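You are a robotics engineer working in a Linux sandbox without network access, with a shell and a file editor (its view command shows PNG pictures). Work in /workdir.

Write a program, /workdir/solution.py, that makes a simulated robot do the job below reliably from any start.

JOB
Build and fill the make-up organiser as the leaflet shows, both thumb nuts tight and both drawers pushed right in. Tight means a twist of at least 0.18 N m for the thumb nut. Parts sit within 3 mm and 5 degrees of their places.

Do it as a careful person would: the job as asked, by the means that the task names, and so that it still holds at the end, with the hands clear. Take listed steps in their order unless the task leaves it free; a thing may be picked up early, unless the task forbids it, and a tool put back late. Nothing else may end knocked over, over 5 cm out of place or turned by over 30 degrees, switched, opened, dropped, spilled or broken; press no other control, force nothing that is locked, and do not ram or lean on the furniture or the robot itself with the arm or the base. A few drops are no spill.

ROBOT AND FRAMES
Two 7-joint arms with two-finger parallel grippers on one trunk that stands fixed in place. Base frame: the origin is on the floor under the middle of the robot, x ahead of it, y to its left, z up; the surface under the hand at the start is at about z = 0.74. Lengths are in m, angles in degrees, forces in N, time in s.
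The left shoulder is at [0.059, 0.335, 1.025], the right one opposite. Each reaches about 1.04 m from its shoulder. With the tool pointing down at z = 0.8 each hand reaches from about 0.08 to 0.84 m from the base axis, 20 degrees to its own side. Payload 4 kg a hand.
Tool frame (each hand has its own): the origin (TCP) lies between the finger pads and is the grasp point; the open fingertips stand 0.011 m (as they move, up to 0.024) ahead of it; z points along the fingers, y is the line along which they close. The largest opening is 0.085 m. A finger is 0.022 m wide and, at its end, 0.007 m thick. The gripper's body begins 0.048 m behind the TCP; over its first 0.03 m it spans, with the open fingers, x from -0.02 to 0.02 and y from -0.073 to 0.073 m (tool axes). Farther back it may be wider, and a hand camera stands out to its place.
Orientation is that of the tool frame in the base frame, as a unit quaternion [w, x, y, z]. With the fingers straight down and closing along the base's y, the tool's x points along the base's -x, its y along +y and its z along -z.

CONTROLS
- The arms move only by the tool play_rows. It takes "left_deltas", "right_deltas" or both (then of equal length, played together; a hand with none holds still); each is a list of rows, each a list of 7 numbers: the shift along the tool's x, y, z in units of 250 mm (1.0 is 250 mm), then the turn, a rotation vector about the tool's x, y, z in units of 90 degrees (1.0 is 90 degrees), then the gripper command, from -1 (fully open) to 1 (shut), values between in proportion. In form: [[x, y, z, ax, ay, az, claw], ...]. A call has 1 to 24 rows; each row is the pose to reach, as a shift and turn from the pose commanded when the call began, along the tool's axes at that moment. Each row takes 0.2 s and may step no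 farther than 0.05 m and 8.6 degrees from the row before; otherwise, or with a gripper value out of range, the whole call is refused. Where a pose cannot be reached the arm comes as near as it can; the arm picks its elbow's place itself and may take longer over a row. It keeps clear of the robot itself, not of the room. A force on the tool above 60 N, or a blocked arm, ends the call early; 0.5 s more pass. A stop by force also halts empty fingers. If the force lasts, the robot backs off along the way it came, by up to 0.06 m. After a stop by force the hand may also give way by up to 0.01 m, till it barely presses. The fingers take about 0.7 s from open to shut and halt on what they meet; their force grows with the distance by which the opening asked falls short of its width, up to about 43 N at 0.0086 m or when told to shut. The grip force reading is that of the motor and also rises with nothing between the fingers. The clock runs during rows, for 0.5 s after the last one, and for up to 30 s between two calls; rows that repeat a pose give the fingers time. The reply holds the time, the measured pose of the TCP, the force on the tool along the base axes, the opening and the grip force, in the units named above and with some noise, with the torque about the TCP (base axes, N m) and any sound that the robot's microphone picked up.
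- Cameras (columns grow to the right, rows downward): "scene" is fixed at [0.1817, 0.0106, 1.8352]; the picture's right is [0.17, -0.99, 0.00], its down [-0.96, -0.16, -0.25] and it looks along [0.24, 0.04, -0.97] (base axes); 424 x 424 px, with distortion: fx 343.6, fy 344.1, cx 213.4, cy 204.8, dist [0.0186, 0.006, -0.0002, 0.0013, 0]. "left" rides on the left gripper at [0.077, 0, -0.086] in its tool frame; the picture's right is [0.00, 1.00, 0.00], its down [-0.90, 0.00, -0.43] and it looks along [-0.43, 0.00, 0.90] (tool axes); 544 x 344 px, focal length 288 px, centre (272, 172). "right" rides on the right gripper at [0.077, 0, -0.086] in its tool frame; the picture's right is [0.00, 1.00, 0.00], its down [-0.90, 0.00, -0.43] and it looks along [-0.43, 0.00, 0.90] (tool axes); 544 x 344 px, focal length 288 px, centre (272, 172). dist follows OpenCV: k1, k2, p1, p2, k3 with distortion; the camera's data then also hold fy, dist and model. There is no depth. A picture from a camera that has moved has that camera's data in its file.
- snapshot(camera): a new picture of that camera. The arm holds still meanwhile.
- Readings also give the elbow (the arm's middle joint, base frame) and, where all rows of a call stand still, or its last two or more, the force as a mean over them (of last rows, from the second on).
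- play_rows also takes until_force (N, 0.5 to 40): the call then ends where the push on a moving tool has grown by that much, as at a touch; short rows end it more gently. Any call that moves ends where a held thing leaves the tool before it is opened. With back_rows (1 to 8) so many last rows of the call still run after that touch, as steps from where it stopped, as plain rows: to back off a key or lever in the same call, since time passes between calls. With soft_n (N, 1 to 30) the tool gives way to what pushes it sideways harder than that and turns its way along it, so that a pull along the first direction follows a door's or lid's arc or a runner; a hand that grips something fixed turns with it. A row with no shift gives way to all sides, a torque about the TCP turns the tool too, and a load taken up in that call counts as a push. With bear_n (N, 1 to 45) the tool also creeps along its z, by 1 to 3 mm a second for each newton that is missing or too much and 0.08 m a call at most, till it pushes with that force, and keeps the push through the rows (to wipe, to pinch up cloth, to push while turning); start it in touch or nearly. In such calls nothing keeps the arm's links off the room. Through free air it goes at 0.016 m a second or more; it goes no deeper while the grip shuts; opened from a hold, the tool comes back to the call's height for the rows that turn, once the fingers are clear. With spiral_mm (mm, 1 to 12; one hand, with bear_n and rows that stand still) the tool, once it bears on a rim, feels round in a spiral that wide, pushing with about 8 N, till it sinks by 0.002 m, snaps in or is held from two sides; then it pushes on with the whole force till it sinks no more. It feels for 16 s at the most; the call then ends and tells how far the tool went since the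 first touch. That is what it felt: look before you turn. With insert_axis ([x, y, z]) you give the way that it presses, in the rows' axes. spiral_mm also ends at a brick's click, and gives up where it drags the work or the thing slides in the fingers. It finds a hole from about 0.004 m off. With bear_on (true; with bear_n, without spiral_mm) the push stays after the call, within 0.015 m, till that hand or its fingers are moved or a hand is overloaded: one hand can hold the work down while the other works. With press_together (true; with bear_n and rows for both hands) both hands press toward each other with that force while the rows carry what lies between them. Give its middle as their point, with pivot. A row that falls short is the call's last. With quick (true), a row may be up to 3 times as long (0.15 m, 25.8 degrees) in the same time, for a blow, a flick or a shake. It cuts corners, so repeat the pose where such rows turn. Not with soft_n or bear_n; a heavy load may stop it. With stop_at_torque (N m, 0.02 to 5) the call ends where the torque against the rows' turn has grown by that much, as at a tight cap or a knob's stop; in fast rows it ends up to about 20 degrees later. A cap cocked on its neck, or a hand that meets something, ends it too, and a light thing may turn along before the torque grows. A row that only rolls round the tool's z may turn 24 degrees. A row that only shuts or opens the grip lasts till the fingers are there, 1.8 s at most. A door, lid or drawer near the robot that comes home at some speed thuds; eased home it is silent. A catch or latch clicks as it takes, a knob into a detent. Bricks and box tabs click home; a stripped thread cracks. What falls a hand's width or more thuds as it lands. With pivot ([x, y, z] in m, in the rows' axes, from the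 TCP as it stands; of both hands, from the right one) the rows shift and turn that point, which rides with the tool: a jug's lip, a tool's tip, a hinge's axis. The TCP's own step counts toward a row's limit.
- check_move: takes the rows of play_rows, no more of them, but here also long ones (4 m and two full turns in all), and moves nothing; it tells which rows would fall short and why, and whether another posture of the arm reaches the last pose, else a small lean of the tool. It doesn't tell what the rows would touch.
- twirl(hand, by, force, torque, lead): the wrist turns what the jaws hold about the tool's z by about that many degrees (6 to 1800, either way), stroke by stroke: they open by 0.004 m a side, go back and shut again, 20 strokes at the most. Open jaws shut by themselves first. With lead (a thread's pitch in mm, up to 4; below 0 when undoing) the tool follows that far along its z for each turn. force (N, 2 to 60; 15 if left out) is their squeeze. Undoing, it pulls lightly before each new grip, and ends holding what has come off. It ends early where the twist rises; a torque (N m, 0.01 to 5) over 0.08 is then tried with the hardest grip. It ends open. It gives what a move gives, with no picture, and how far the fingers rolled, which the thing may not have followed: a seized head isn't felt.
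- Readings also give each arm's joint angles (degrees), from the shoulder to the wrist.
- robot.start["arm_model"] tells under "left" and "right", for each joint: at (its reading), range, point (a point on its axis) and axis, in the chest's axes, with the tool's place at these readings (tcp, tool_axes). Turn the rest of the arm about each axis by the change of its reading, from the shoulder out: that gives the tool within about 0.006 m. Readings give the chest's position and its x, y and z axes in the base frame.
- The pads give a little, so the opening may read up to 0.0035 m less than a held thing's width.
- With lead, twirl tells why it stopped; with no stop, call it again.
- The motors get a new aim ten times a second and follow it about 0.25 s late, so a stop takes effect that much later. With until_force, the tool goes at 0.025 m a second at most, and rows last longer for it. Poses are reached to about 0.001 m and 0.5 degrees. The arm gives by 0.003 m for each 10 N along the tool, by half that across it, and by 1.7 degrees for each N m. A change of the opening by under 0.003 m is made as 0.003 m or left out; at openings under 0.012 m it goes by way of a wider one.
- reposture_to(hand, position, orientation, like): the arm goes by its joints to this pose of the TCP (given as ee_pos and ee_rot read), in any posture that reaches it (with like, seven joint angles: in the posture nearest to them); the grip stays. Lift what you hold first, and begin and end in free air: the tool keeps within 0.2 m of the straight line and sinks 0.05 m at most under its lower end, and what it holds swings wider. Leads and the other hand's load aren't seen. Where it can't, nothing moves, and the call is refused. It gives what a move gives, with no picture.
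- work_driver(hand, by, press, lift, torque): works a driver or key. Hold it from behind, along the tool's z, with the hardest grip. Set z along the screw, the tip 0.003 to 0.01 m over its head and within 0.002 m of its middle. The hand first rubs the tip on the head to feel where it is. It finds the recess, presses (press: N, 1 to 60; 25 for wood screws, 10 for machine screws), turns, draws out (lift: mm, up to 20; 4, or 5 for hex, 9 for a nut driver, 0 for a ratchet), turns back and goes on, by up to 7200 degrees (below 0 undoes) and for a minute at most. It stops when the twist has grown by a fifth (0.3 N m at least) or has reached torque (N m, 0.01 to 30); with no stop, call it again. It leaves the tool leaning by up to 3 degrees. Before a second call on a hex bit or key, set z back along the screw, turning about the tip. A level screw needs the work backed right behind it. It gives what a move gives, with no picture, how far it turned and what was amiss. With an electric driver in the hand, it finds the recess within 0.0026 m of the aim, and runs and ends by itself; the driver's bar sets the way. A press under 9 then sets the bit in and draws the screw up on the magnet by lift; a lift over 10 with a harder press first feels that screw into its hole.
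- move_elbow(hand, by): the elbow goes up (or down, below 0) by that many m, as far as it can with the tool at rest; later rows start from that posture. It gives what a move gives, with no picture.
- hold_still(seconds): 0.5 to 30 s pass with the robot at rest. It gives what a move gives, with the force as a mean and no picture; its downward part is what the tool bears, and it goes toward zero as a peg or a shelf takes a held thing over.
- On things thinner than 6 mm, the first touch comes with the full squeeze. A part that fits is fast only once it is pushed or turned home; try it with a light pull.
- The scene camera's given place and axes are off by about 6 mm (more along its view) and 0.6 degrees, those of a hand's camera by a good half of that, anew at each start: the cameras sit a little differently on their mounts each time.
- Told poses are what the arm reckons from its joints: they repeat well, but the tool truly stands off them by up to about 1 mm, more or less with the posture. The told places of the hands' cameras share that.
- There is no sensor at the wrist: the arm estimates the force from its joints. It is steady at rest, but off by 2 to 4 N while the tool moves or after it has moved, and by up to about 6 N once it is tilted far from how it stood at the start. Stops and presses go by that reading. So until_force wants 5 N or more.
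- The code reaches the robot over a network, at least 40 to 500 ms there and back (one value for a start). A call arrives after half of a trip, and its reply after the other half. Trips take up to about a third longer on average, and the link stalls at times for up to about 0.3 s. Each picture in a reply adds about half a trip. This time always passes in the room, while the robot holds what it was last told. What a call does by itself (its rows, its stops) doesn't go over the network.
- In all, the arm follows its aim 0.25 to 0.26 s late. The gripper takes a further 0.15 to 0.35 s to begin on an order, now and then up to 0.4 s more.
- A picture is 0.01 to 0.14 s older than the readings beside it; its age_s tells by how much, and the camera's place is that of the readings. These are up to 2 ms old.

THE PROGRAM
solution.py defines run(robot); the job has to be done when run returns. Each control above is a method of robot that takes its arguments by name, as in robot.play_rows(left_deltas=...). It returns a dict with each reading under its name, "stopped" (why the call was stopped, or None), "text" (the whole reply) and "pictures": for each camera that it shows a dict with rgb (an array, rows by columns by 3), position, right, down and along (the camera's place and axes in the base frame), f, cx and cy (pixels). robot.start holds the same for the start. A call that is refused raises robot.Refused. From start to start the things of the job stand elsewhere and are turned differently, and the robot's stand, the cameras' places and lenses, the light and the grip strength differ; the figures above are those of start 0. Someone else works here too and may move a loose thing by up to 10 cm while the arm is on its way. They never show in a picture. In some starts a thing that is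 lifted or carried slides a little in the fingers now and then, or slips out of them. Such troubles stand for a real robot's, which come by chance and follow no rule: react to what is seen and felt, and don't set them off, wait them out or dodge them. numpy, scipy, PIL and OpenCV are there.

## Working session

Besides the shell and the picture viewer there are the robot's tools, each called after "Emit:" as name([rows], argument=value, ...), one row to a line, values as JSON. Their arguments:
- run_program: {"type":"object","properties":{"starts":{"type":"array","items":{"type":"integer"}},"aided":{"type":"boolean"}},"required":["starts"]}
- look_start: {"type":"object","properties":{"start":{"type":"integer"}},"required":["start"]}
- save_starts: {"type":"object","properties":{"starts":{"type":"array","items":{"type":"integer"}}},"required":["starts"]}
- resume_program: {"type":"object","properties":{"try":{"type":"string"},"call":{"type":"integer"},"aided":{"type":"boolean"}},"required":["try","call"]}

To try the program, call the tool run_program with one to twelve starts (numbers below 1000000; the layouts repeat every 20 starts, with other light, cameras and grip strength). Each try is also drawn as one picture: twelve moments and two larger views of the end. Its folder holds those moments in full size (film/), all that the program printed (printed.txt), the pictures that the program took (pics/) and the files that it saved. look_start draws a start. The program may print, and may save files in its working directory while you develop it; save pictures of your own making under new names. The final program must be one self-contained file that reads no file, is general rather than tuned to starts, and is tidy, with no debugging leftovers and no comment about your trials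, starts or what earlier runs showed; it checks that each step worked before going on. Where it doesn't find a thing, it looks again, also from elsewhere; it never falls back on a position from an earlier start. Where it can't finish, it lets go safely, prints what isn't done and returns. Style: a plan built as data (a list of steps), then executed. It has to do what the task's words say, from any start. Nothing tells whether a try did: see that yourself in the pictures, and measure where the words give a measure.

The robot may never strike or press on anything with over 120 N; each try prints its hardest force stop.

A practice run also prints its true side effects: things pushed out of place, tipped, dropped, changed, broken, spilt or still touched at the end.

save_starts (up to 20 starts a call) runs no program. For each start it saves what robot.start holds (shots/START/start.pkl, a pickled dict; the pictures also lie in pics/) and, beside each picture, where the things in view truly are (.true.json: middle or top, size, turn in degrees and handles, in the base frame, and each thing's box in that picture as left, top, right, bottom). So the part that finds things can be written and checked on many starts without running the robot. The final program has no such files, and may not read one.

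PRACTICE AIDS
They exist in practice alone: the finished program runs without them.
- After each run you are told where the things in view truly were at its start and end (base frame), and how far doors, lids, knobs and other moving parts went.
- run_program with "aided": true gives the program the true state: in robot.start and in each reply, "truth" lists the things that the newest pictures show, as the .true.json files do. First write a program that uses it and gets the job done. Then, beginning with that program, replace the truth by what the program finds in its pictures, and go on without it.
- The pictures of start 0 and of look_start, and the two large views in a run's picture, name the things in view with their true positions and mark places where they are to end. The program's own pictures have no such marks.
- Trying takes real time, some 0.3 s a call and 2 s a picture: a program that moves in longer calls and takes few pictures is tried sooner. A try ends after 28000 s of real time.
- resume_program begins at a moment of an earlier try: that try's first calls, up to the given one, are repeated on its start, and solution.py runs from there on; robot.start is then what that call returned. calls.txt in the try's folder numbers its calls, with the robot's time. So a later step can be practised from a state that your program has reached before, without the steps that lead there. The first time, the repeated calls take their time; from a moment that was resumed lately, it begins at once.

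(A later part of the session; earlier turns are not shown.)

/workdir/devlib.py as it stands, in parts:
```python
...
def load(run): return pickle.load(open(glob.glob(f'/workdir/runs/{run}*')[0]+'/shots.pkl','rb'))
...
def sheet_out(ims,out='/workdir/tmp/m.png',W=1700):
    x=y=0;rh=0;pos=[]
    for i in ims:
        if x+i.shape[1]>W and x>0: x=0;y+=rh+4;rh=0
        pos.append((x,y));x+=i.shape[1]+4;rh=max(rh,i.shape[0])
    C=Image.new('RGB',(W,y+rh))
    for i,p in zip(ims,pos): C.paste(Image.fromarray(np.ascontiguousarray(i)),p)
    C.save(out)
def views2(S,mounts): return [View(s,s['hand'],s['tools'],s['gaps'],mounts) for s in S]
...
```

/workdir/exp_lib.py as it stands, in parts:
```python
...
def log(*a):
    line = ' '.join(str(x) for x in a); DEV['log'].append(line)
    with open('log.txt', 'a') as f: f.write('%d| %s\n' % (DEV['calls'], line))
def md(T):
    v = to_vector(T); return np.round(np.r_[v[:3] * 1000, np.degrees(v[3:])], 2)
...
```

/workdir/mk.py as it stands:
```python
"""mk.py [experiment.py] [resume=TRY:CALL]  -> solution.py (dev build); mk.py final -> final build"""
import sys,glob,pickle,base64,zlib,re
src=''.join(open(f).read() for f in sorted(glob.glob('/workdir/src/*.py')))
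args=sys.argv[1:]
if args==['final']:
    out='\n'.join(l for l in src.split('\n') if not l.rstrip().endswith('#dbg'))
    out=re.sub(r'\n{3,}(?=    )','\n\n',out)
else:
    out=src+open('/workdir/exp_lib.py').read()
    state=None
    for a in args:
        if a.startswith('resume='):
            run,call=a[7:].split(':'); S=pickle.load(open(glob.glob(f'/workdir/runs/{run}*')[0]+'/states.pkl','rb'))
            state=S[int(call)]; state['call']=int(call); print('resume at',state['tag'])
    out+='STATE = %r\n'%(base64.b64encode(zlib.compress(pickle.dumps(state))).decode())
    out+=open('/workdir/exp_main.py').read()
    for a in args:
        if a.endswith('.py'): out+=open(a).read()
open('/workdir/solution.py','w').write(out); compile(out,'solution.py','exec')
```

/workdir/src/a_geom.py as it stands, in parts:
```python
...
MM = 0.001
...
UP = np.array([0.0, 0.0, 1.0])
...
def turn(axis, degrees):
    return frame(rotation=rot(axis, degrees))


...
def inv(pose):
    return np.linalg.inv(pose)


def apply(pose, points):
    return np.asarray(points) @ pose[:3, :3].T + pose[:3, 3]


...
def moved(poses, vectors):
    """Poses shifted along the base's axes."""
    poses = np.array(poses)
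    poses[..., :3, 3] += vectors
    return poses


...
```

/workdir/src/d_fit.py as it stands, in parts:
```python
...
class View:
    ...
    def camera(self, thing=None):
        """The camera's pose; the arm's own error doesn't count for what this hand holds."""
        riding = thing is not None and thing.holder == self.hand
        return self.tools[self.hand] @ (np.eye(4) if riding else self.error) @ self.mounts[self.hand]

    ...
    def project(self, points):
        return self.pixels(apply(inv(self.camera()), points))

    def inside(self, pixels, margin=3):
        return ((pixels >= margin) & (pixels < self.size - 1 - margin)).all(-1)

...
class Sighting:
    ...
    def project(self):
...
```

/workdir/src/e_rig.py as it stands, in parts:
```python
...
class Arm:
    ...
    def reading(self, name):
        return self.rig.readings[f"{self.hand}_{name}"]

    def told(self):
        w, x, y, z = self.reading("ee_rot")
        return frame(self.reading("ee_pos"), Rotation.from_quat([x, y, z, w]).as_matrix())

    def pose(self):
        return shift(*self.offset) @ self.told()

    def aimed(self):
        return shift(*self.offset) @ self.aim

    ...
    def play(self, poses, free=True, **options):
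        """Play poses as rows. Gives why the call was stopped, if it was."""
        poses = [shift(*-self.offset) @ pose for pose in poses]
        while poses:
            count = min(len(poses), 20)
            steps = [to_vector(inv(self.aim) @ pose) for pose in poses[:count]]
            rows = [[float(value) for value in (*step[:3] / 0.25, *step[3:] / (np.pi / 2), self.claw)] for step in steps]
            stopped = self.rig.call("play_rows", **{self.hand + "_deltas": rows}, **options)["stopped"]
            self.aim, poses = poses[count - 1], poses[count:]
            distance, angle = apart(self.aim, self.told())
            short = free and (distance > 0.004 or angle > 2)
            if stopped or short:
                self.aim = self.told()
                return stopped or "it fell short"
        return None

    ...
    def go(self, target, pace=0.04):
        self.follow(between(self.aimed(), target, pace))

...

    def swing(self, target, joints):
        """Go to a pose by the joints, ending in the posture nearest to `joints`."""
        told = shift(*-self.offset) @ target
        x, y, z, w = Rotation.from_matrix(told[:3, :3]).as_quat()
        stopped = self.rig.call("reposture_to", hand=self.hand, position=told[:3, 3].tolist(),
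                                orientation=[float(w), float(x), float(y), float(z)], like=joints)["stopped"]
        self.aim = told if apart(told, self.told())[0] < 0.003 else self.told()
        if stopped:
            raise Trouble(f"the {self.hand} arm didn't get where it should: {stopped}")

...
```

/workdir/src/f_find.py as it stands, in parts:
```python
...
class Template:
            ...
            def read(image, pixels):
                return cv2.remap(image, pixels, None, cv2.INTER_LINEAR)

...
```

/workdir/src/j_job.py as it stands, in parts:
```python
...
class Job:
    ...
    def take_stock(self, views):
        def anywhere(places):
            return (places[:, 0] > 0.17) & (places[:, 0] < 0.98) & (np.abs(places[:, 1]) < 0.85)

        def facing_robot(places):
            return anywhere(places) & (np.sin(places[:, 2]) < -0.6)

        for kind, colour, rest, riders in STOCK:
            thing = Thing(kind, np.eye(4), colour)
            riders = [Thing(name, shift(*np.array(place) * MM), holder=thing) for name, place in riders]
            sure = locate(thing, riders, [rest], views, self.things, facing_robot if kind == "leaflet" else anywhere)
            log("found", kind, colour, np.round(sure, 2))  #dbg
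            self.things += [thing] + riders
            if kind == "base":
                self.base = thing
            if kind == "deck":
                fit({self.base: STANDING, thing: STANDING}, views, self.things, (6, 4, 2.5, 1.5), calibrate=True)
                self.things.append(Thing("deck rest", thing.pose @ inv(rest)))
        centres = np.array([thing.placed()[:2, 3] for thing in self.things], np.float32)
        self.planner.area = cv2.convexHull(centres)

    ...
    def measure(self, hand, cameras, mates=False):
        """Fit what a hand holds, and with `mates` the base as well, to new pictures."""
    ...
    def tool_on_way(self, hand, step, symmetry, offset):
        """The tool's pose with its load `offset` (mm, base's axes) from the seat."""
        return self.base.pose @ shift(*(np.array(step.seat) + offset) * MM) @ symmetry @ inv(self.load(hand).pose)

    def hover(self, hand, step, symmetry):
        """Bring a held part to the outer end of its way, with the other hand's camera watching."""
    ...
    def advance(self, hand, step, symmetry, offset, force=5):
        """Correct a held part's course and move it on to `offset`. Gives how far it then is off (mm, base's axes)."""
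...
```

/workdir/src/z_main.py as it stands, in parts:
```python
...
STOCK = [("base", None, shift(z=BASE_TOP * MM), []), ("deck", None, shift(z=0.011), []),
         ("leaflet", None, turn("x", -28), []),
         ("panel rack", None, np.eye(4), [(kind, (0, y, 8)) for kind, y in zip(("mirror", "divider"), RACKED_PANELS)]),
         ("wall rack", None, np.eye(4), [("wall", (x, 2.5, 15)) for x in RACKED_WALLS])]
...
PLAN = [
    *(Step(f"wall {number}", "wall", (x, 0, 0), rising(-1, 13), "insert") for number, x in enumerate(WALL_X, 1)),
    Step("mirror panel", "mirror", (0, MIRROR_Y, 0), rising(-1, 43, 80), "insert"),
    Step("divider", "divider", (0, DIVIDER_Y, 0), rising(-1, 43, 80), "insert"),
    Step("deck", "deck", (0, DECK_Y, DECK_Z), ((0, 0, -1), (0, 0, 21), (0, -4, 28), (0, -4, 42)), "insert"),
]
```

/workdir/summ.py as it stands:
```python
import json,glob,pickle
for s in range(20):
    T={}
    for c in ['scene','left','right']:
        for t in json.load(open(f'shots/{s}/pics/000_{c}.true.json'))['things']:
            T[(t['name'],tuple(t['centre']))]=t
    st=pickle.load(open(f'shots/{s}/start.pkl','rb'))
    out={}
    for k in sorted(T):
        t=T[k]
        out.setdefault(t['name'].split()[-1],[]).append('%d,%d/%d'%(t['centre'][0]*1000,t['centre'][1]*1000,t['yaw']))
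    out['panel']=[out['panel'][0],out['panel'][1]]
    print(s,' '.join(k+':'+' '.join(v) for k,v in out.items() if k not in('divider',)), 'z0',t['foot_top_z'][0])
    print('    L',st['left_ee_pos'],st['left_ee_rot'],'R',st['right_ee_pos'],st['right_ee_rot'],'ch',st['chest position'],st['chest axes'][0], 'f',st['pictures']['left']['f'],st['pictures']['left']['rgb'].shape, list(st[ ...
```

```bash
cd /workdir; python summ.py | grep -v '^    L' | cut -c1-260; python - <<'E'
import pickle,numpy as np
for n in range(20):
    W=pickle.load(open(f'tmp/world{n}.pkl','rb'))
    print(n,[ (np.round(p[:2,3]*1000).astype(int).tolist(), int(np.degrees(np.arctan2(p[1,0],p[0,0])))) for k,c,p in W if k=='leaflet'],end='; ')
E
```

```text
0 cup:581,-343/154 682,-169/88 board:322,130/-89 lipstick:415,-219/-77 442,-344/-57 485,-287/-112 panel:397,-127/174 525,393/-92 base:516,152/-72 drawer:305,366/-179 341,492/-13 nut:292,-223/-7 z0 0.74
1 cup:437,-275/-94 639,-262/-158 board:395,110/-85 lipstick:448,-342/-86 549,-286/-87 582,-354/-108 panel:513,-188/176 588,328/-118 base:599,84/105 drawer:412,506/-35 453,369/-154 nut:378,-237/46 z0 0.74
2 cup:514,-288/-27 702,-270/-32 board:335,126/-89 lipstick:367,-343/-64 410,-241/-86 489,-359/-86 panel:500,-197/-180 631,476/-81 base:532,52/-90 drawer:357,433/150 496,343/-49 nut:343,-238/-25 z0 0.74
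3 cup:402,-458/-68 616,-385/-137 board:381,-64/-92 lipstick:422,-362/-58 489,-362/-96 538,-394/-70 panel:570,-299/-180 591,342/-72 base:594,-19/-104 drawer:462,319/-110 574,494/-147 nut:367,-324/-106 z0 0.74
4 cup:454,-241/-32 576,-219/-165 board:298,187/-88 lipstick:231,-169/-114 329,-233/-52 376,-182/-93 panel:439,-90/-175 562,555/-77 base:469,204/-83 drawer:319,444/-85 337,660/44 nut:429,-149/4 z0 0.74
5 cup:721,-321/37 817,-223/118 board:450,185/-95 lipstick:428,-182/-90 521,-201/-64 669,-187/-104 panel:656,-103/176 622,585/-87 base:649,168/-68 drawer:473,571/-92 504,459/-87 nut:587,-193/49 z0 0.74
6 cup:505,-419/-24 771,-318/-121 board:516,115/-97 lipstick:513,-288/-70 591,-213/-104 613,-296/-68 panel:639,-148/173 633,364/-99 base:686,127/-82 drawer:510,447/-15 590,605/-150 nut:661,-231/114 z0 0.74
7 cup:382,-548/81 495,-506/29 board:320,-20/-78 lipstick:271,-409/-52 404,-399/-99 477,-411/-108 panel:413,-293/177 483,274/-110 base:488,0/93 drawer:321,382/147 343,228/85 nut:616,-334/163 z0 0.74
8 cup:416,-341/177 575,-341/-66 board:432,19/-91 lipstick:453,-414/-87 496,-328/-101 514,-286/-100 panel:557,-233/179 587,317/-102 base:597,68/-103 drawer:422,268/-125 452,448/-159 nut:435,-288/8 z0 0.74
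9 cup:456,-468/26 687,-276/-29 board:349,90/-87 lipstick:446,-254/-100 482,-310/-85 536,-373/-95 panel:525,-196/-179 556,425/-83 base:514,72/-99 drawer:428,401/113 535,518/78 nut:313,-180/58 z0 0.74
10 cup:423,-332/178 566,-238/51 board:397,192/-91 lipstick:369,-154/-56 509,-338/-111 572,-307/-94 panel:545,-159/-180 621,382/-90 base:574,106/-93 drawer:496,389/-109 610,616/-54 nut:419,-229/-75 z0 0.74
11 cup:637,-299/127 730,-173/164 board:297,176/-89 lipstick:349,-268/-72 377,-183/-85 423,-305/-77 panel:476,-118/-177 492,398/-92 base:474,161/-95 drawer:336,439/179 515,650/158 nut:275,-45/130 z0 0.74
12 cup:457,75/-45 552,-228/-130 board:339,132/-95 lipstick:403,-175/-71 437,-237/-87 449,-168/-88 panel:574,-115/175 633,535/-84 base:596,194/-89 drawer:413,376/123 600,634/-176 nut:350,-172/-14 z0 0.74
13 cup:540,-394/-93 544,-263/126 board:345,131/-93 lipstick:408,-338/-73 439,-212/-101 442,-297/-62 panel:500,-147/-180 570,494/-58 base:517,116/-83 drawer:350,422/-9 433,615/-120 nut:321,-155/128 z0 0.74
14 cup:544,-349/72 827,-123/19 board:413,83/-87 lipstick:452,-261/-113 577,-254/-118 621,-354/-83 panel:554,-184/176 607,368/-106 base:582,89/-89 drawer:417,523/46 464,391/22 nut:623,-257/125 z0 0.74
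15 cup:561,-514/20 837,-502/110 board:451,-35/-83 lipstick:433,-390/-53 465,-337/-66 503,-369/-83 panel:602,-302/-180 700,335/-65 base:668,-37/85 drawer:474,433/-76 531,284/-103 nut:591,-386/-24 z0 0.74
16 cup:391,-476/94 710,-303/99 board:413,67/-92 lipstick:510,-283/-67 542,-384/-82 559,-318/-73 panel:504,-212/-180 652,300/-93 base:559,81/-95 drawer:391,362/161 457,477/-56 nut:327,-215/175 z0 0.74
17 cup:389,-549/-3 556,-438/-73 board:250,36/-92 lipstick:267,-304/-58 400,-325/-74 465,-427/-122 panel:343,-238/173 487,439/-73 base:461,42/-93 drawer:284,300/101 332,429/-102 nut:271,-379/180 z0 0.74
18 cup:601,-327/-78 691,51/81 board:442,38/-90 lipstick:381,-304/-76 545,-362/-120 555,-403/-75 panel:508,-240/173 666,434/-89 base:568,33/-93 drawer:432,462/18 504,314/-85 nut:441,-317/70 z0 0.74
19 cup:654,-361/-139 688,-263/-118 board:417,101/-94 lipstick:385,-215/-104 435,-218/-61 560,-274/-66 panel:537,-153/177 616,503/-69 base:614,147/-102 drawer:415,358/-9 504,503/-88 nut:362,-157/110 z0 0.74
0 [([862, 157], 165)]; 1 [([783, 1], -91)]; 2 [([731, 78], -92)]; 3 [([739, -14], -86)]; 4 [([612, 98], -88)]; 5 [([819, 216], -94)]; 6 [([874, 92], -76)]; 7 [([828, 56], 87)]; 8 [([765, 100], -96)]; 9 [([732, 117], -86)]; 10 [([715, 154], -86)]; 11 [([653, 202], -100)]; 12 [([736, 200], -89)]; 13 [([722, 89], -105)]; 14 [([904, 120], 152)]; 15 [([793, -96], -93)]; 16 [([692, -5], -83)]; 17 [([833, -44], 173)]; 18 [([800, 1], -109)]; 19 [([775, 163], -90)]; 
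```

```bash
cd /workdir; python - <<'E'
import re
p='src/j_job.py'; s=open(p).read()
old=s[s.index("        def anywhere(places):"):s.index("        for kind, colour, rest, riders in STOCK:")]
new='''        def anywhere(places):
            return (places[:, 0] > 0.17) & (np.hypot(places[:, 0] - 0.06, np.abs(places[:, 1]) - 0.33) < 0.84)

        def facing_robot(places):
            return (np.abs(places[:, 0] - 0.7) < 0.27) & (np.abs(places[:, 1]) < 0.6) & (np.sin(places[:, 2]) < -0.6)

'''
s=s.replace(old,new); open(p,'w').write(s)
E
python mk.py
```

```text
(no output)
```

Emit:
run_program(starts=[0])

```text
start 0: the program ran to its end; ended at 515 s after 266 calls; force stops 0; side effects: none; picture: runs/012_start0/film.png
truly, at the start (base frame, m): organiser base middle [0.516, 0.152, 0.777], turned -72.0 degrees; stepped wall panel middle [0.53, 0.519, 0.789], turned -92.0 degrees; stepped wall panel middle [0.528, 0.477, 0.789], turned -92.0 degrees; stepped wall panel middle [0.526, 0.435, 0.789], turned -92.0 degrees; stepped wall panel middle [0.525, 0.393, 0.789], turned -92.0 degrees; slotted divider middle [0.401, -0.083, 0.785], turned 174.0 degrees; mirror panel middle [0.397, -0.127, 0.837], turned 174.0 degrees; deck board middle [0.322, 0.13, 0.753], turned -89.0 degrees; small drawer middle [0.305, 0.366, 0.759], turned -179.0 degrees; brush cup middle [0.581, -0.343, 0.789], turned 154.0 degrees; small drawer middle [0.341, 0.492, 0.759], turned -13.0 degrees; brush cup middle [0.682, -0.169, 0.789], turned 88.0 degrees; lipstick middle [0.442, -0.344, 0.781], turned -57.0 degrees; lipstick middle [0.415, -0.219, 0.781], turned -77.0 degrees; lipstick middle [0.485, -0.287, 0.781], turned -112.0 degrees; thumb nut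 middle [0.292, -0.223, 0.746], turned -7.0 degrees
truly, at the end (base frame, m): organiser base middle [0.516, 0.152, 0.777], turned -72.0 degrees; stepped wall panel middle [0.555, 0.029, 0.79], turned -72.0 degrees; stepped wall panel middle [0.53, 0.111, 0.79], turned -72.0 degrees; stepped wall panel middle [0.504, 0.193, 0.79], turned -72.0 degrees; stepped wall panel middle [0.478, 0.275, 0.79], turned -72.0 degrees; slotted divider middle [0.523, 0.154, 0.794], turned 107.0 degrees; mirror panel middle [0.565, 0.168, 0.845], turned -72.0 degrees; deck board middle [0.322, 0.13, 0.753], turned -89.0 degrees; small drawer middle [0.305, 0.366, 0.759], turned -179.0 degrees; brush cup middle [0.581, -0.343, 0.789], turned 154.0 degrees; small drawer middle [0.341, 0.492, 0.759], turned -13.0 degrees; brush cup middle [0.682, -0.169, 0.789], turned 88.0 degrees; lipstick middle [0.442, -0.344, 0.781], turned -57.0 degrees; lipstick middle [0.415, -0.219, 0.781], turned -77.0 degrees; lipstick middle [0.485, -0.287, 0.781], turned -112.0 degrees; thumb nut middle [0.292, -0.223, 0.746], turned -7.0 degrees
Trouble("the right arm didn't get where it should: it fell short")
```

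```bash
cd /workdir; sed -n '/checkpoint wall 1/,$p' runs/012_start0/log.txt | grep -v elbow | cut -c1-220; tail -5 runs/012_start0/calls.log | cut -c1-400
```

```text
72| == checkpoint wall 1 clock 184.7 real 86
76|    refit wall 0.91 [-0.96 -1.32 -1.04 -0.11 -0.01  0.21]
80|    refit wall 0.86 [-0.22 -0.48  0.08  0.05  0.06 -0.  ]
81|    grasp left wall err [-0.08  0.55 -0.13  0.14 -0.16 -0.04] gap 0.005 5 [  0.    28.    68.21 127.28 127.28   0.  ]
84|    measure wall ['left'] [0.89] held [ 0.23 -0.39 -0.16  0.12 -0.41 -0.11] base [-0.  0.  0.  0. -0. -0.] 0.005
84| == checkpoint held wall 1 clock 205.2 real 95
89|    measure wall ['right', 'left'] [0.94 0.98] held [ 0.5  -0.52 -1.54  0.2  -0.23  0.07] base [-0.49 -0.49  0.13 -0.03 -0.02 -0.01] 0.005
90|    advance (0, 0, 13)  [-0.43  0.19 -0.83 -0.01  0.23 -0.12] [0.9, -0.8, 0.7] [0.3, 0.05, 0.01]
93|    measure wall ['right', 'left'] [0.92 0.98] held [ 0.53 -0.51 -1.69  0.18 -0.26  0.09] base [-0.07 -0.1  -0.27 -0.   -0.    0.05] 0.005
94|    advance (0, 0, -1)  [-0.55  0.5   1.82  0.09  0.31 -0.19] [-0.7, -0.2, 4.0] [0.26, 0.03, 0.2]
97|    measure wall ['right', 'left'] [0.88 0.97] held [ 0.62 -0.51 -1.69  0.07 -0.26  0.08] base [ 0.2   0.04  0.25  0.   -0.01 -0.02] 0.005
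102|    inspect wall 1 [0.94 0.98] [-0.16 -0.16  0.27  0.02  0.27 -0.13]
102| == checkpoint wall 2 clock 231.6 real 109
105|    refit wall 0.95 [ 0.06  0.18 -0.06 -0.04  0.    0.14]
109|    refit wall 0.89 [ 0.03 -0.08  0.22  0.07 -0.12 -0.05]
110|    grasp left wall err [-0.67  0.58 -0.   -0.1   0.24  0.07] gap 0.005 5 [  0.    28.    68.21 127.28 127.28   0.  ]
113|    measure wall ['left'] [0.92] held [-0.39 -0.45 -0.04  0.07  0.1  -0.03] base [ 0.  0.  0.  0. -0.  0.] 0.005
113| == checkpoint held wall 2 clock 248.0 real 117
119|    measure wall ['right', 'left'] [0.84 0.95] held [-0.39 -0.42 -0.69  0.13  0.2  -0.15] base [ 0.02 -0.32 -0.58 -0.03 -0.06  0.03] 0.005
120|    advance (0, 0, 13)  [-0.14  0.35 -0.24  0.08  0.19  0.13] [0.0, 0.2, 0.1] [0.05, -0.07, -0.09]
123|    measure wall ['right', 'left'] [0.82 0.95] held [-0.61 -0.49 -0.24  0.3   0.2   0.1 ] base [-0.18 -0.07  0.09 -0.02 -0.01 -0.04] 0.005
124|    note play_rows left stopped in row 4 (left hand): the force on the tool changed by as much as was asked; the commanded pose now lies on the row's line, as far along as the tool got ["stopped in row 4 (left hand):
124|    advance (0, 0, -1) stopped [-0.01  0.05  8.32  0.14 -0.1  -0.08] [-0.4, 0.4, 0.1] [0.26, 0.07, -0.06]
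127|    measure wall ['right', 'left'] [0.84 0.97] held [-0.49 -0.5  -0.52  0.09  0.1   0.14] base [ 0.27 -0.04  0.18 -0.02  0.01  0.02] 0.005
132|    inspect wall 2 [0.81 0.96] [ 0.36  0.59  6.72  1.27 -0.34 -0.14]
132| == checkpoint wall 3 clock 278.8 real 135
135|    refit wall 0.98 [-0.22  0.38 -0.31 -0.06  0.19  0.23]
139|    refit wall 0.91 [ 0.28 -0.47  0.09  0.07 -0.23 -0.1 ]
140|    grasp left wall err [-0.02  0.05  0.17  0.05  0.34  0.22] gap 0.005 5 [  0.    28.    68.21 127.28 127.28   0.  ]
143|    measure wall ['left'] [0.92] held [ 0.44 -0.43 -1.17  0.08  0.26 -0.06] base [ 0.  0.  0. -0.  0. -0.] 0.005
143| == checkpoint held wall 3 clock 296.5 real 142
149|    measure wall ['right', 'left'] [0.93 0.81] held [ 0.58 -0.5  -1.3   0.15  0.26  0.06] base [-0.25  0.11  0.36 -0.06 -0.07 -0.  ] 0.005
150|    advance (0, 0, 13)  [-0.45 -0.12  0.28 -0.12  0.32 -0.16] [-0.6, -0.7, 0.6] [0.25, -0.03, -0.03]
153|    measure wall ['right', 'left'] [0.95 0.83] held [ 0.74 -0.51 -1.54  0.14  0.32  0.09] base [-0.01 -0.08 -0.13 -0.08 -0.04  0.04] 0.005
154|    advance (0, 0, -1)  [0.02 0.32 2.04 0.14 0.33 0.11] [-2.4, 0.5, 3.9] [0.15, -0.27, -0.1]
157|    measure wall ['right', 'left'] [0.92 0.83] held [ 0.65 -0.5  -1.52  0.11  0.19  0.13] base [-0.19  0.13 -0.02 -0.06 -0.01 -0.05] 0.005
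162|    inspect wall 3 [0.95 0.8 ] [-0.31  0.19  0.43  0.37  0.57  0.21]
162| == checkpoint wall 4 clock 327.7 real 156
165|    refit wall 0.94 [ 0.41  0.31  0.17 -0.04 -0.28 -0.08]
169|    refit wall 0.92 [-0.23 -0.21  0.23  0.05  0.23 -0.03]
170|    grasp left wall err [ 0.1  -0.12 -0.22 -0.09  0.24  0.17] gap 0.005 5 [  0.    28.    68.21 127.28 127.28   0.  ]
173|    measure wall ['left'] [0.89] held [ 0.21 -0.39 -1.27 -0.06  0.89 -0.11] base [ 0.  0.  0.  0.  0. -0.] 0.005
173| == checkpoint held wall 4 clock 346.3 real 162
179|    measure wall ['right', 'left'] [0.83 0.83] held [ 0.87 -0.52 -1.54 -0.15  0.17  0.19] base [ 0.14 -0.04  0.04 -0.05  0.08 -0.16] 0.005
180|    advance (0, 0, 13)  [-0.18  0.23 -0.65 -0.51 -0.09 -0.19] [-0.4, -0.3, 0.8] [0.11, -0.07, -0.04]
183|    measure wall ['right', 'left'] [0.83 0.82] held [ 0.79 -0.51 -1.44 -0.16  0.15  0.22] base [-0.08  0.15 -0.1  -0.01  0.08  0.  ] 0.005
184|    advance (0, 0, -1)  [-0.04  0.14  2.4  -0.2   0.36  0.23] [-1.3, 0.5, 3.5] [0.16, -0.15, -0.13]
187|    measure wall ['right', 'left'] [0.9  0.85] held [ 0.63 -0.44 -1.16  0.01  0.23  0.19] base [-0.2  -0.06  0.04 -0.01 -0.02 -0.05] 0.005
192|    inspect wall 4 [0.94 0.79] [ 0.14  0.46  0.56  0.33 -0.15  0.28]
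192| == checkpoint mirror panel clock 377.4 real 180
195|    refit mirror 0.95 [ 2.38 -0.11  0.05 -0.03 -0.01  0.15]
199|    refit mirror 0.99 [-0.66 -1.09 -0.04 -0.12 -0.   -0.57]
200|    grasp left mirror err [-0.01 -0.11  0.59  0.29  0.23  0.72] gap 0.005 5 [-25.     0.   161.21   0.   180.     0.  ]
203|    measure mirror ['left'] [0.96] held [ 0.46 -0.5   0.39  0.19  0.78  0.02] base [ 0.  0.  0.  0.  0. -0.] 0.005
203| == checkpoint held mirror panel clock 394.4 real 188
210|    measure mirror ['right', 'left'] [0.85 0.84] held [ 0.71 -0.38  0.35  0.06  0.05 -0.2 ] base [ 0.83 -0.55 -0.27  0.01 -0.2   0.11] 0.005
211|    advance (0, 0, 80)  [-0.08  0.28 -0.05  0.08 -0.02  0.1 ] [-0.6, -0.4, -0.8] [0.21, -0.11, -0.08]
214|    measure mirror ['right', 'left'] [0.83 0.85] held [ 1.01 -0.3   0.87  0.07  0.04 -0.44] base [ 0.11 -0.08 -0.29  0.   -0.19  0.02] 0.005
215|    advance (0, 0, 43)  [-0.2   0.31 -0.03  0.06  0.17  0.32] [-0.4, -0.2, -1.1] [0.11, -0.16, 0.13]
218|    measure mirror ['right', 'left'] [0.88 0.85] held [ 1.77 -0.47  0.69  0.1  -0.37 -0.18] base [-0.19  0.22 -0.02  0.01 -0.1  -0.06] 0.005
219|    note play_rows left stopped in row 16 (left hand): the force on the tool changed by as much as was asked; the commanded pose now lies on the row's line, as far along as the tool got ["stopped in row 16 (left hand
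219|    advance (0, 0, -1) stopped [-0.73  0.11  1.96 -0.11  0.04  0.29] [-0.7, 0.1, -0.2] [-0.18, -0.23, 0.18]
222|    measure mirror ['right', 'left'] [0.93 0.82] held [ 3.59 -0.44 -0.41 -0.01 -0.71 -0.18] base [-0.85  0.37  1.06 -0.11 -0.2   0.18] 0.005
227|    inspect mirror panel [0.86 0.85] [ 0.1  -0.01  1.25  0.39 -0.26 -0.04]
227| == checkpoint divider clock 437.3 real 214
232|    refit divider 0.96 [-0.08 -0.08 -0.07  0.18  0.02  0.19]
236|    refit divider 0.9 [-0.27 -0.26  0.18 -0.17 -0.01 -0.08]
237|    grasp right divider err [ 0.72 -1.19  0.13  0.27  0.   -0.53] gap 0.005 5 [-73.77   0.    68.06   0.   170.     0.  ]
240|    measure divider ['right'] [0.98] held [ 0.4   0.01 -0.58  0.17  0.3  -0.02] base [0. 0. 0. 0. 0. 0.] 0.005
240| == checkpoint held divider clock 461.8 real 223
248|    measure divider ['left', 'right'] [0.92 0.89] held [ 0.67  0.16 -1.81  0.53  0.16 -0.25] base [-0.27  1.43 -0.19  0.02  0.46 -0.16] 0.005
249|    advance (0, 0, 80)  [-0.88 -0.26 -1.97 -0.08  0.35 -0.23] [0.2, -0.6, 0.1] [0.16, 0.21, 0.27]
252|    measure divider ['left', 'right'] [0.95 0.93] held [ 0.9   0.18 -1.75  0.5  -0.01 -0.27] base [-0.3  -0.04 -0.17  0.03  0.24  0.03] 0.005
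253|    advance (0, 0, 43)  [-1.09  0.55 -2.42  0.04  0.33 -0.24] [-1.1, -1.3, -0.3] [0.24, -0.14, 0.14]
256|    measure divider ['left', 'right'] [0.95 0.9 ] held [ 1.   -0.07 -1.24  0.14  0.02  0.06] base [0.03 0.09 0.11 0.09 0.22 0.01] 0.005
257|    advance (0, 0, -1)  [-0.43 -0.54  1.58 -0.14 -0.05 -0.48] [-2.1, -0.6, 4.1] [0.1, -0.04, 0.08]
260|    measure divider ['left', 'right'] [0.94 0.92] held [ 0.72  0.1  -1.65  0.17 -0.09 -0.08] base [-0.21  0.15 -0.2  -0.02  0.24 -0.22] 0.005
265|    inspect divider [0.96 0.93] [-0.38 -0.03  0.67 -0.32 -0.07 -0.1 ]
265| == checkpoint deck clock 507.4 real 251
266| Traceback (most recent call last):
  File "solution.py", line 1775, in run
    try: script(job)
         ~~~~~~^^^^^
  File "solution.py", line 1771, in script
    checkpoint(job, step.name); job.do(step)
                                ~~~~~~^^^^^^
  File "solution.py", line 1639, in do
    self.pick(hand, thing, grip)
    ~~~~~~~~~^^^^^^^^^^^^^^^^^^^
  File "solution.py", line 1575, in pick
    self.make_room(hand, [thing.placed() @ grip.pose @ shift(z=-back) for back in (0, BACK)])
    ~~~~~~~~~~~~~~^^^^^^^^^^^^^^^^^^^^^^^^^^^^^^^^^^^^^^^^^^^^^^^^^^^^^^^^^^^^^^^^^^^^^^^^^^^
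  File "solution.py", line 1436, in make_room
    self.park(other)
    ~~~~~~~~~^^^^^^^
  File "solution.py", line 1429, in park
    self.arms[hand].follow(rows)
    ~~~~~~~~~~~~~~~~~~~~~~^^^^^^
  File "solution.py", line 713, in follow
    raise Trouble(f"the {self.hand} arm didn't get where it should: {stopped}")
<run_path>.Trouble: the right arm didn't get where it should: it fell short

258 500.3 hold_still None {'seconds': 0.5}  
261 504.3 play_rows right {'right_deltas': 1} p[545.5, 84.4, 821.8] F[-1.1, -0.7, 0.4] M[0.09, -0.1, 0.09] g0.0201/0.0 q[52, 57, 36, 64, -43, 69, -85]  
262 506.0 play_rows right {'right_deltas': 4} p[548.6, 76.1, 869.0] F[0.7, -1.2, 0.1] M[0.25, 0.22, 0.1] g0.0201/0.0 q[51, 54, 37, 62, -41, 74, -87]  
263 507.4 hold_still None {'seconds': 0.5}  
266 514.4 play_rows right {'right_deltas': 20} p[323.7, -517.8, 1110.6] F[0.2, -0.5, 1.9] M[0.18, 0.39, 0.0] g0.0201/0.0 q[1, -18, 39, 111, -5, 62, 41]  
```

View /workdir/runs/012_start0/film.png

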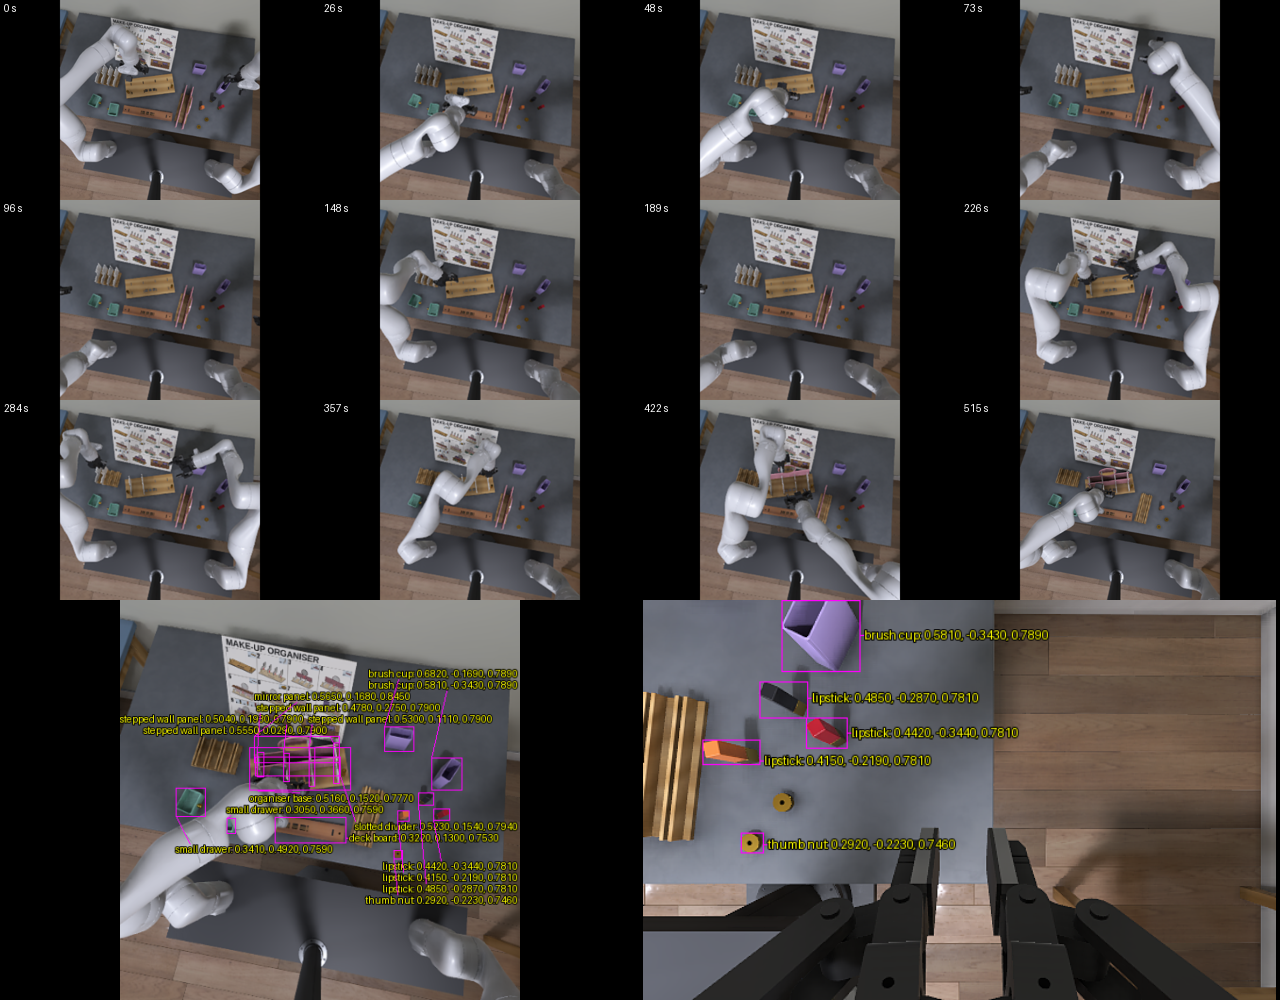

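```bash
cd /workdir; python - <<'E'
p='src/e_rig.py'; s=open(p).read()
s=s.replace('''    def swing(self, target, joints):''','''    def bear(self, direction, force, **options):
        """Push along a direction (base axes) with this force; the tool stays where that takes it."""
        axis = [float(value) for value in direction @ self.aim[:3, :3]]
        self.play([self.aimed()] * 3, free=False, bear_n=force, insert_axis=axis, **options)
        self.aim = self.told()

    def swing(self, target, joints):''')
s=s.replace('''            if stopped or short:
''','''            if stopped or short:
                if short and not stopped: log("   short", self.hand, md(inv(self.aim) @ self.told()), self.reading("joint angles"))  #dbg
''')
open(p,'w').write(s)
E
cat > x5.py <<'E'
def script(job):
    hand='left'; step=PLAN[1]; sym=np.eye(4); arm=job.arms[hand]
    cams=job.hover(hand,step,sym)
    job.measure(hand,cams,True); job.advance(hand,step,sym,(0,0,13)); job.measure(hand,cams,True)
    for dx,dy,yaw,sp,f in ((1,0,0,2,10),(0,1,0,2,10),(-1,-1,0,2,10),(0.7,0.7,0.6,2,10),(0,0,1.0,2,10),(1.5,0,0,3,6),(0.7,0,0,1,6)):
        log('--- test',dx,dy,yaw,sp,f); s2=turn('z',yaw)
        job.advance(hand,step,s2,(dx,dy,13)); job.advance(hand,step,s2,(dx,dy,-1))
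        t=job.rig.readings['clock']
        arm.bear(-UP,f,spiral_mm=sp)
        goal=job.tool_on_way(hand,step,sym,(0,0,0)); L=job.load(hand).pose
        log('   after',round(job.rig.readings['clock']-t,1),md(inv(goal@L)@arm.pose()@L),arm.reading('ft_force'))
        job.measure(hand,cams,True)
        arm.go(moved(arm.aimed(),0.013*UP),0.005)
E
python mk.py x5.py resume=012:113
```

```text
resume at held wall 2
```

Emit:
resume_program(try="012_start0", call=113)

```text
start 0: the program ran to its end; ended at 308 s after 24 calls; force stops 0; side effects: tidy wall is still touched; picture: runs/013_start0/film.png
truly, at the start (base frame, m): organiser base middle [0.516, 0.152, 0.777], turned -72.0 degrees; stepped wall panel middle [0.53, 0.519, 0.789], turned -92.0 degrees; stepped wall panel middle [0.528, 0.477, 0.789], turned -92.0 degrees; stepped wall panel middle [0.526, 0.435, 0.789], turned -92.0 degrees; stepped wall panel middle [0.525, 0.393, 0.789], turned -92.0 degrees; slotted divider middle [0.401, -0.083, 0.785], turned 174.0 degrees; mirror panel middle [0.397, -0.127, 0.837], turned 174.0 degrees; deck board middle [0.322, 0.13, 0.753], turned -89.0 degrees; small drawer middle [0.305, 0.366, 0.759], turned -179.0 degrees; brush cup middle [0.581, -0.343, 0.789], turned 154.0 degrees; small drawer middle [0.341, 0.492, 0.759], turned -13.0 degrees; brush cup middle [0.682, -0.169, 0.789], turned 88.0 degrees; lipstick middle [0.442, -0.344, 0.781], turned -57.0 degrees; lipstick middle [0.415, -0.219, 0.781], turned -77.0 degrees; lipstick middle [0.485, -0.287, 0.781], turned -112.0 degrees; thumb nut middle [0.292, -0.223, 0.746], turned -7.0 degrees
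truly, at the end (base frame, m): organiser base middle [0.516, 0.152, 0.777], turned -72.0 degrees; stepped wall panel middle [0.529, 0.52, 0.789], turned -92.0 degrees; stepped wall panel middle [0.528, 0.478, 0.789], turned -92.0 degrees; stepped wall panel middle [0.501, 0.192, 0.799], turned -72.0 degrees; stepped wall panel middle [0.477, 0.275, 0.79], turned -72.0 degrees; slotted divider middle [0.401, -0.083, 0.785], turned 174.0 degrees; mirror panel middle [0.397, -0.127, 0.837], turned 174.0 degrees; deck board middle [0.322, 0.13, 0.753], turned -89.0 degrees; small drawer middle [0.305, 0.366, 0.759], turned -179.0 degrees; brush cup middle [0.581, -0.343, 0.789], turned 154.0 degrees; small drawer middle [0.341, 0.492, 0.759], turned -13.0 degrees; brush cup middle [0.682, -0.169, 0.789], turned 88.0 degrees; lipstick middle [0.442, -0.344, 0.781], turned -57.0 degrees; lipstick middle [0.415, -0.219, 0.781], turned -77.0 degrees; lipstick middle [0.485, -0.287, 0.781], turned -112.0 degrees; thumb nut middle [0.292, -0.223, 0.746], turned -7.0 degrees
Trouble("the left arm didn't get where it should: it fell short")
```

```bash
cd /workdir; cat runs/013_start0/log.txt | grep -v elbow | cut -c1-420 | head -40; tail -4 runs/013_start0/calls.log | cut -c1-300
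```

```text
119|    measure wall ['right', 'left'] [0.89 0.97] held [-0.53 -0.47 -0.51  0.18  0.18 -0.01] base [ 0.02 -0.15 -0.66 -0.03 -0.05 -0.01] 0.005
120|    advance (0, 0, 13)  [-0.37 -0.01 -0.04  0.16  0.1  -0.33] [0.0, -0.2, 0.2] [0.11, -0.03, 0.0]
123|    measure wall ['right', 'left'] [0.84 0.96] held [-0.55 -0.5  -0.33  0.31  0.18  0.11] base [ 0.04 -0.18  0.29 -0.03 -0.02  0.01] 0.005
123| --- test 1 0 0 2 10
124|    advance (1, 0, 13)  [ 0.36 -0.39 -0.42  0.23 -0.23  0.13] [0.1, 0.1, 0.0] [0.16, 0.0, -0.1]
125|    note play_rows left stopped in row 4 (left hand): the force on the tool changed by as much as was asked; the commanded pose now lies on the row's line, as far along as the tool got ["stopped in row 4 (left hand): the force on the tool changed by as much as was asked; the commanded pose now lies on the row's line, as far along as the tool got"]
125|    advance (1, 0, -1) stopped [ 0.58 -0.08  8.24  0.11 -0.21  0.13] [0.2, 0.3, 0.5] [0.1, 0.04, 0.02]
126|    note play_rows left stopped in row 3 (left hand): it sank and bears again, or is held from two sides; the commanded pose is now the measured one ['the left tool went since the first touch: [-0.0006, 0.0024, -0.0074]', 'stopped in row 3 (left hand): it sank and bears again, or is held from two sides; the commanded pose is now the measured one']
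126|    after 5.3 [-0.87  0.29  0.05  0.1  -0.32  0.01] [-0.9, -0.2, 1.0]
129|    measure wall ['right', 'left'] [0.9  0.94] held [-0.63 -0.48 -0.35  0.07  0.2   0.13] base [-0.01 -0.04  0.28 -0.03  0.02  0.  ] 0.005
130| --- test 0 1 0 2 10
131|    advance (0, 1, 13)  [ 0.52  0.22 -0.97  0.34 -0.15 -0.01] [0.6, 0.6, -0.6] [0.11, 0.05, -0.09]
132|    note play_rows left stopped in row 5 (left hand): the force on the tool changed by as much as was asked; the commanded pose now lies on the row's line, as far along as the tool got ["stopped in row 5 (left hand): the force on the tool changed by as much as was asked; the commanded pose now lies on the row's line, as far along as the tool got"]
132|    advance (0, 1, -1) stopped [ 0.45  0.59  7.98  0.24 -0.02 -0.12] [0.7, 0.8, -0.3] [-0.06, 0.13, 0.1]
133|    after 17.9 [-0.46  0.54 -0.21  0.22 -0.13  0.58] [3.3, 1.5, 6.4]
136|    measure wall ['right', 'left'] [0.86 0.95] held [-0.56 -0.41 -0.4   0.08  0.13  0.31] base [-0.01  0.19 -0.47 -0.02  0.01 -0.  ] 0.0053
137|    short left [-3.51  0.71  3.81  0.11  0.02  0.58] [23.6, 37.8, 13.1, 96.8, -11.4, 46.5, -23.2]
137| Traceback (most recent call last):
  File "solution.py", line 1782, in run
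    try: script(job)
         ~~~~~~^^^^^
  File "solution.py", line 1798, in script
    arm.go(moved(arm.aimed(),0.013*UP),0.005)
    ~~~~~~^^^^^^^^^^^^^^^^^^^^^^^^^^^^^^^^^^^
  File "solution.py", line 717, in go
    self.follow(between(self.aimed(), target, pace))
    ~~~~~~~~~~~^^^^^^^^^^^^^^^^^^^^^^^^^^^^^^^^^^^^^
  File "solution.py", line 714, in follow
    raise Trouble(f"the {self.hand} arm didn't get where it should: {stopped}")
<run_path>.Trouble: the left arm didn't get where it should: it fell short

132 285.2 play_rows left {'left_deltas': 5, 'until_force': 5} p[531.0, 201.7, 828.7] F[0.7, 0.8, -0.3] M[-0.06, 0.13, 0.1] g0.005/39.8 q[24, 38, 14, 96, -12, 47, -23] stopped in row 5 (left hand): the force on the tool changed by as much as was asked; the commanded pose now lies on the row's line, a
133 303.1 play_rows left {'left_deltas': 3, 'bear_n': 10, 'insert_axis': [0.0006160837873950858, -0.003952537545106135, 0.9999919989118518], 'spiral_mm': 2} p[529.6, 202.7, 821.5] F[3.3, 1.5, 6.4] M[0.13, 0.0, -0.21] g0.0053/39.8 q[23, 39, 13, 97, -12, 46, -23]  ['the left tool went since the first 
134 304.6 hold_still None {'seconds': 0.5}  
137 307.4 play_rows left {'left_deltas': 3} p[526.5, 200.9, 830.7] F[0.0, -0.6, -0.3] M[0.16, -0.08, -0.15] g0.005/40.4 q[24, 38, 13, 97, -11, 46, -23]  
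```

```bash
cd /workdir; grep '^133' runs/013_start0/calls.log; grep -h 'commanded pose lies' runs/*/calls.log | cut -c100-600 | head -5; tail -12 runs/013_start0/calls.txt | cut -c1-300; grep -n "commanded pose lies" -r runs/*/printed.txt | head -3
```

```text
133 303.1 play_rows left {'left_deltas': 3, 'bear_n': 10, 'insert_axis': [0.0006160837873950858, -0.003952537545106135, 0.9999919989118518], 'spiral_mm': 2} p[529.6, 202.7, 821.5] F[3.3, 1.5, 6.4] M[0.13, 0.0, -0.21] g0.0053/39.8 q[23, 39, 13, 97, -12, 46, -23]  ['the left tool went since the first touch: [-0.0003, 0.0006, -0.0001]']
126 277.8 s play_rows
127 279.2 s hold_still
128 279.6 s snapshot
129 280.1 s snapshot
130 282.0 s play_rows
131 283.3 s play_rows
132 285.2 s play_rows
133 303.1 s play_rows
134 304.6 s hold_still
135 305.0 s snapshot
136 305.6 s snapshot
137 307.4 s play_rows
```

```bash
cd /workdir; cat > t19.py <<'E'
from devlib import *
S=load('012'); st=pickle.load(open('runs/012_start0/states.pkl','rb')); s=st[72]
V=views2(S,s['mounts'])
P=[p for k,c,p,h in s['things'] if k=='leaflet'][0]
def rect(v,x0,x1,z0,z1,k):
    X,Z=np.meshgrid(np.arange(x0,x1,1/k),np.arange(z1,z0,-1/k))
    px=v.project(apply(P,np.stack([X,0*X,Z],-1)*MM)).astype(np.float32)
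    return cv2.remap(v.rgb,px,None,cv2.INTER_CUBIC).clip(0,255).astype(np.uint8),px
best=[]
for i,v in enumerate(V):
    c=np.array([[70,0,5],[205,0,5],[70,0,90],[205,0,90]])*MM
    px=v.project(apply(P,c)); loc=apply(inv(v.camera()),apply(P,c))
    if v.inside(px).all() and (loc[:,2]>0).all(): best.append((cv2.contourArea(cv2.convexHull(px.astype(np.float32))),i))
best.sort(reverse=True); print(best[:8])
sheet_out([rect(V[i],60,210,0,100,5)[0] for a,i in best[:4]],W=1520)
E
python t19.py; ls tmp | head -40
```

```text
[(13966.46261143894, 16), (7194.82283155038, 70), (6853.906634197338, 74), (5742.525593638828, 65), (5740.5321224126965, 69), (5740.452837918012, 67), (5740.296982600936, 71), (5738.384391384898, 73)]
a.txt
b.txt
colours.pkl
e00.png
e01.png
e02.png
e03.png
e04.png
e05.png
e06.png
e07.png
e08.png
e09.png
e10.png
e11.png
e12.png
e13.png
e14.png
e15.png
e16.png
e17.png
e18.png
e19.png
e20.png
e21.png
e22.png
e23.png
e24.png
e25.png
e26.png
e27.png
e28.png
e29.png
e30.png
e31.png
e32.png
e33.png
e34.png
e35.png
e36.png
```

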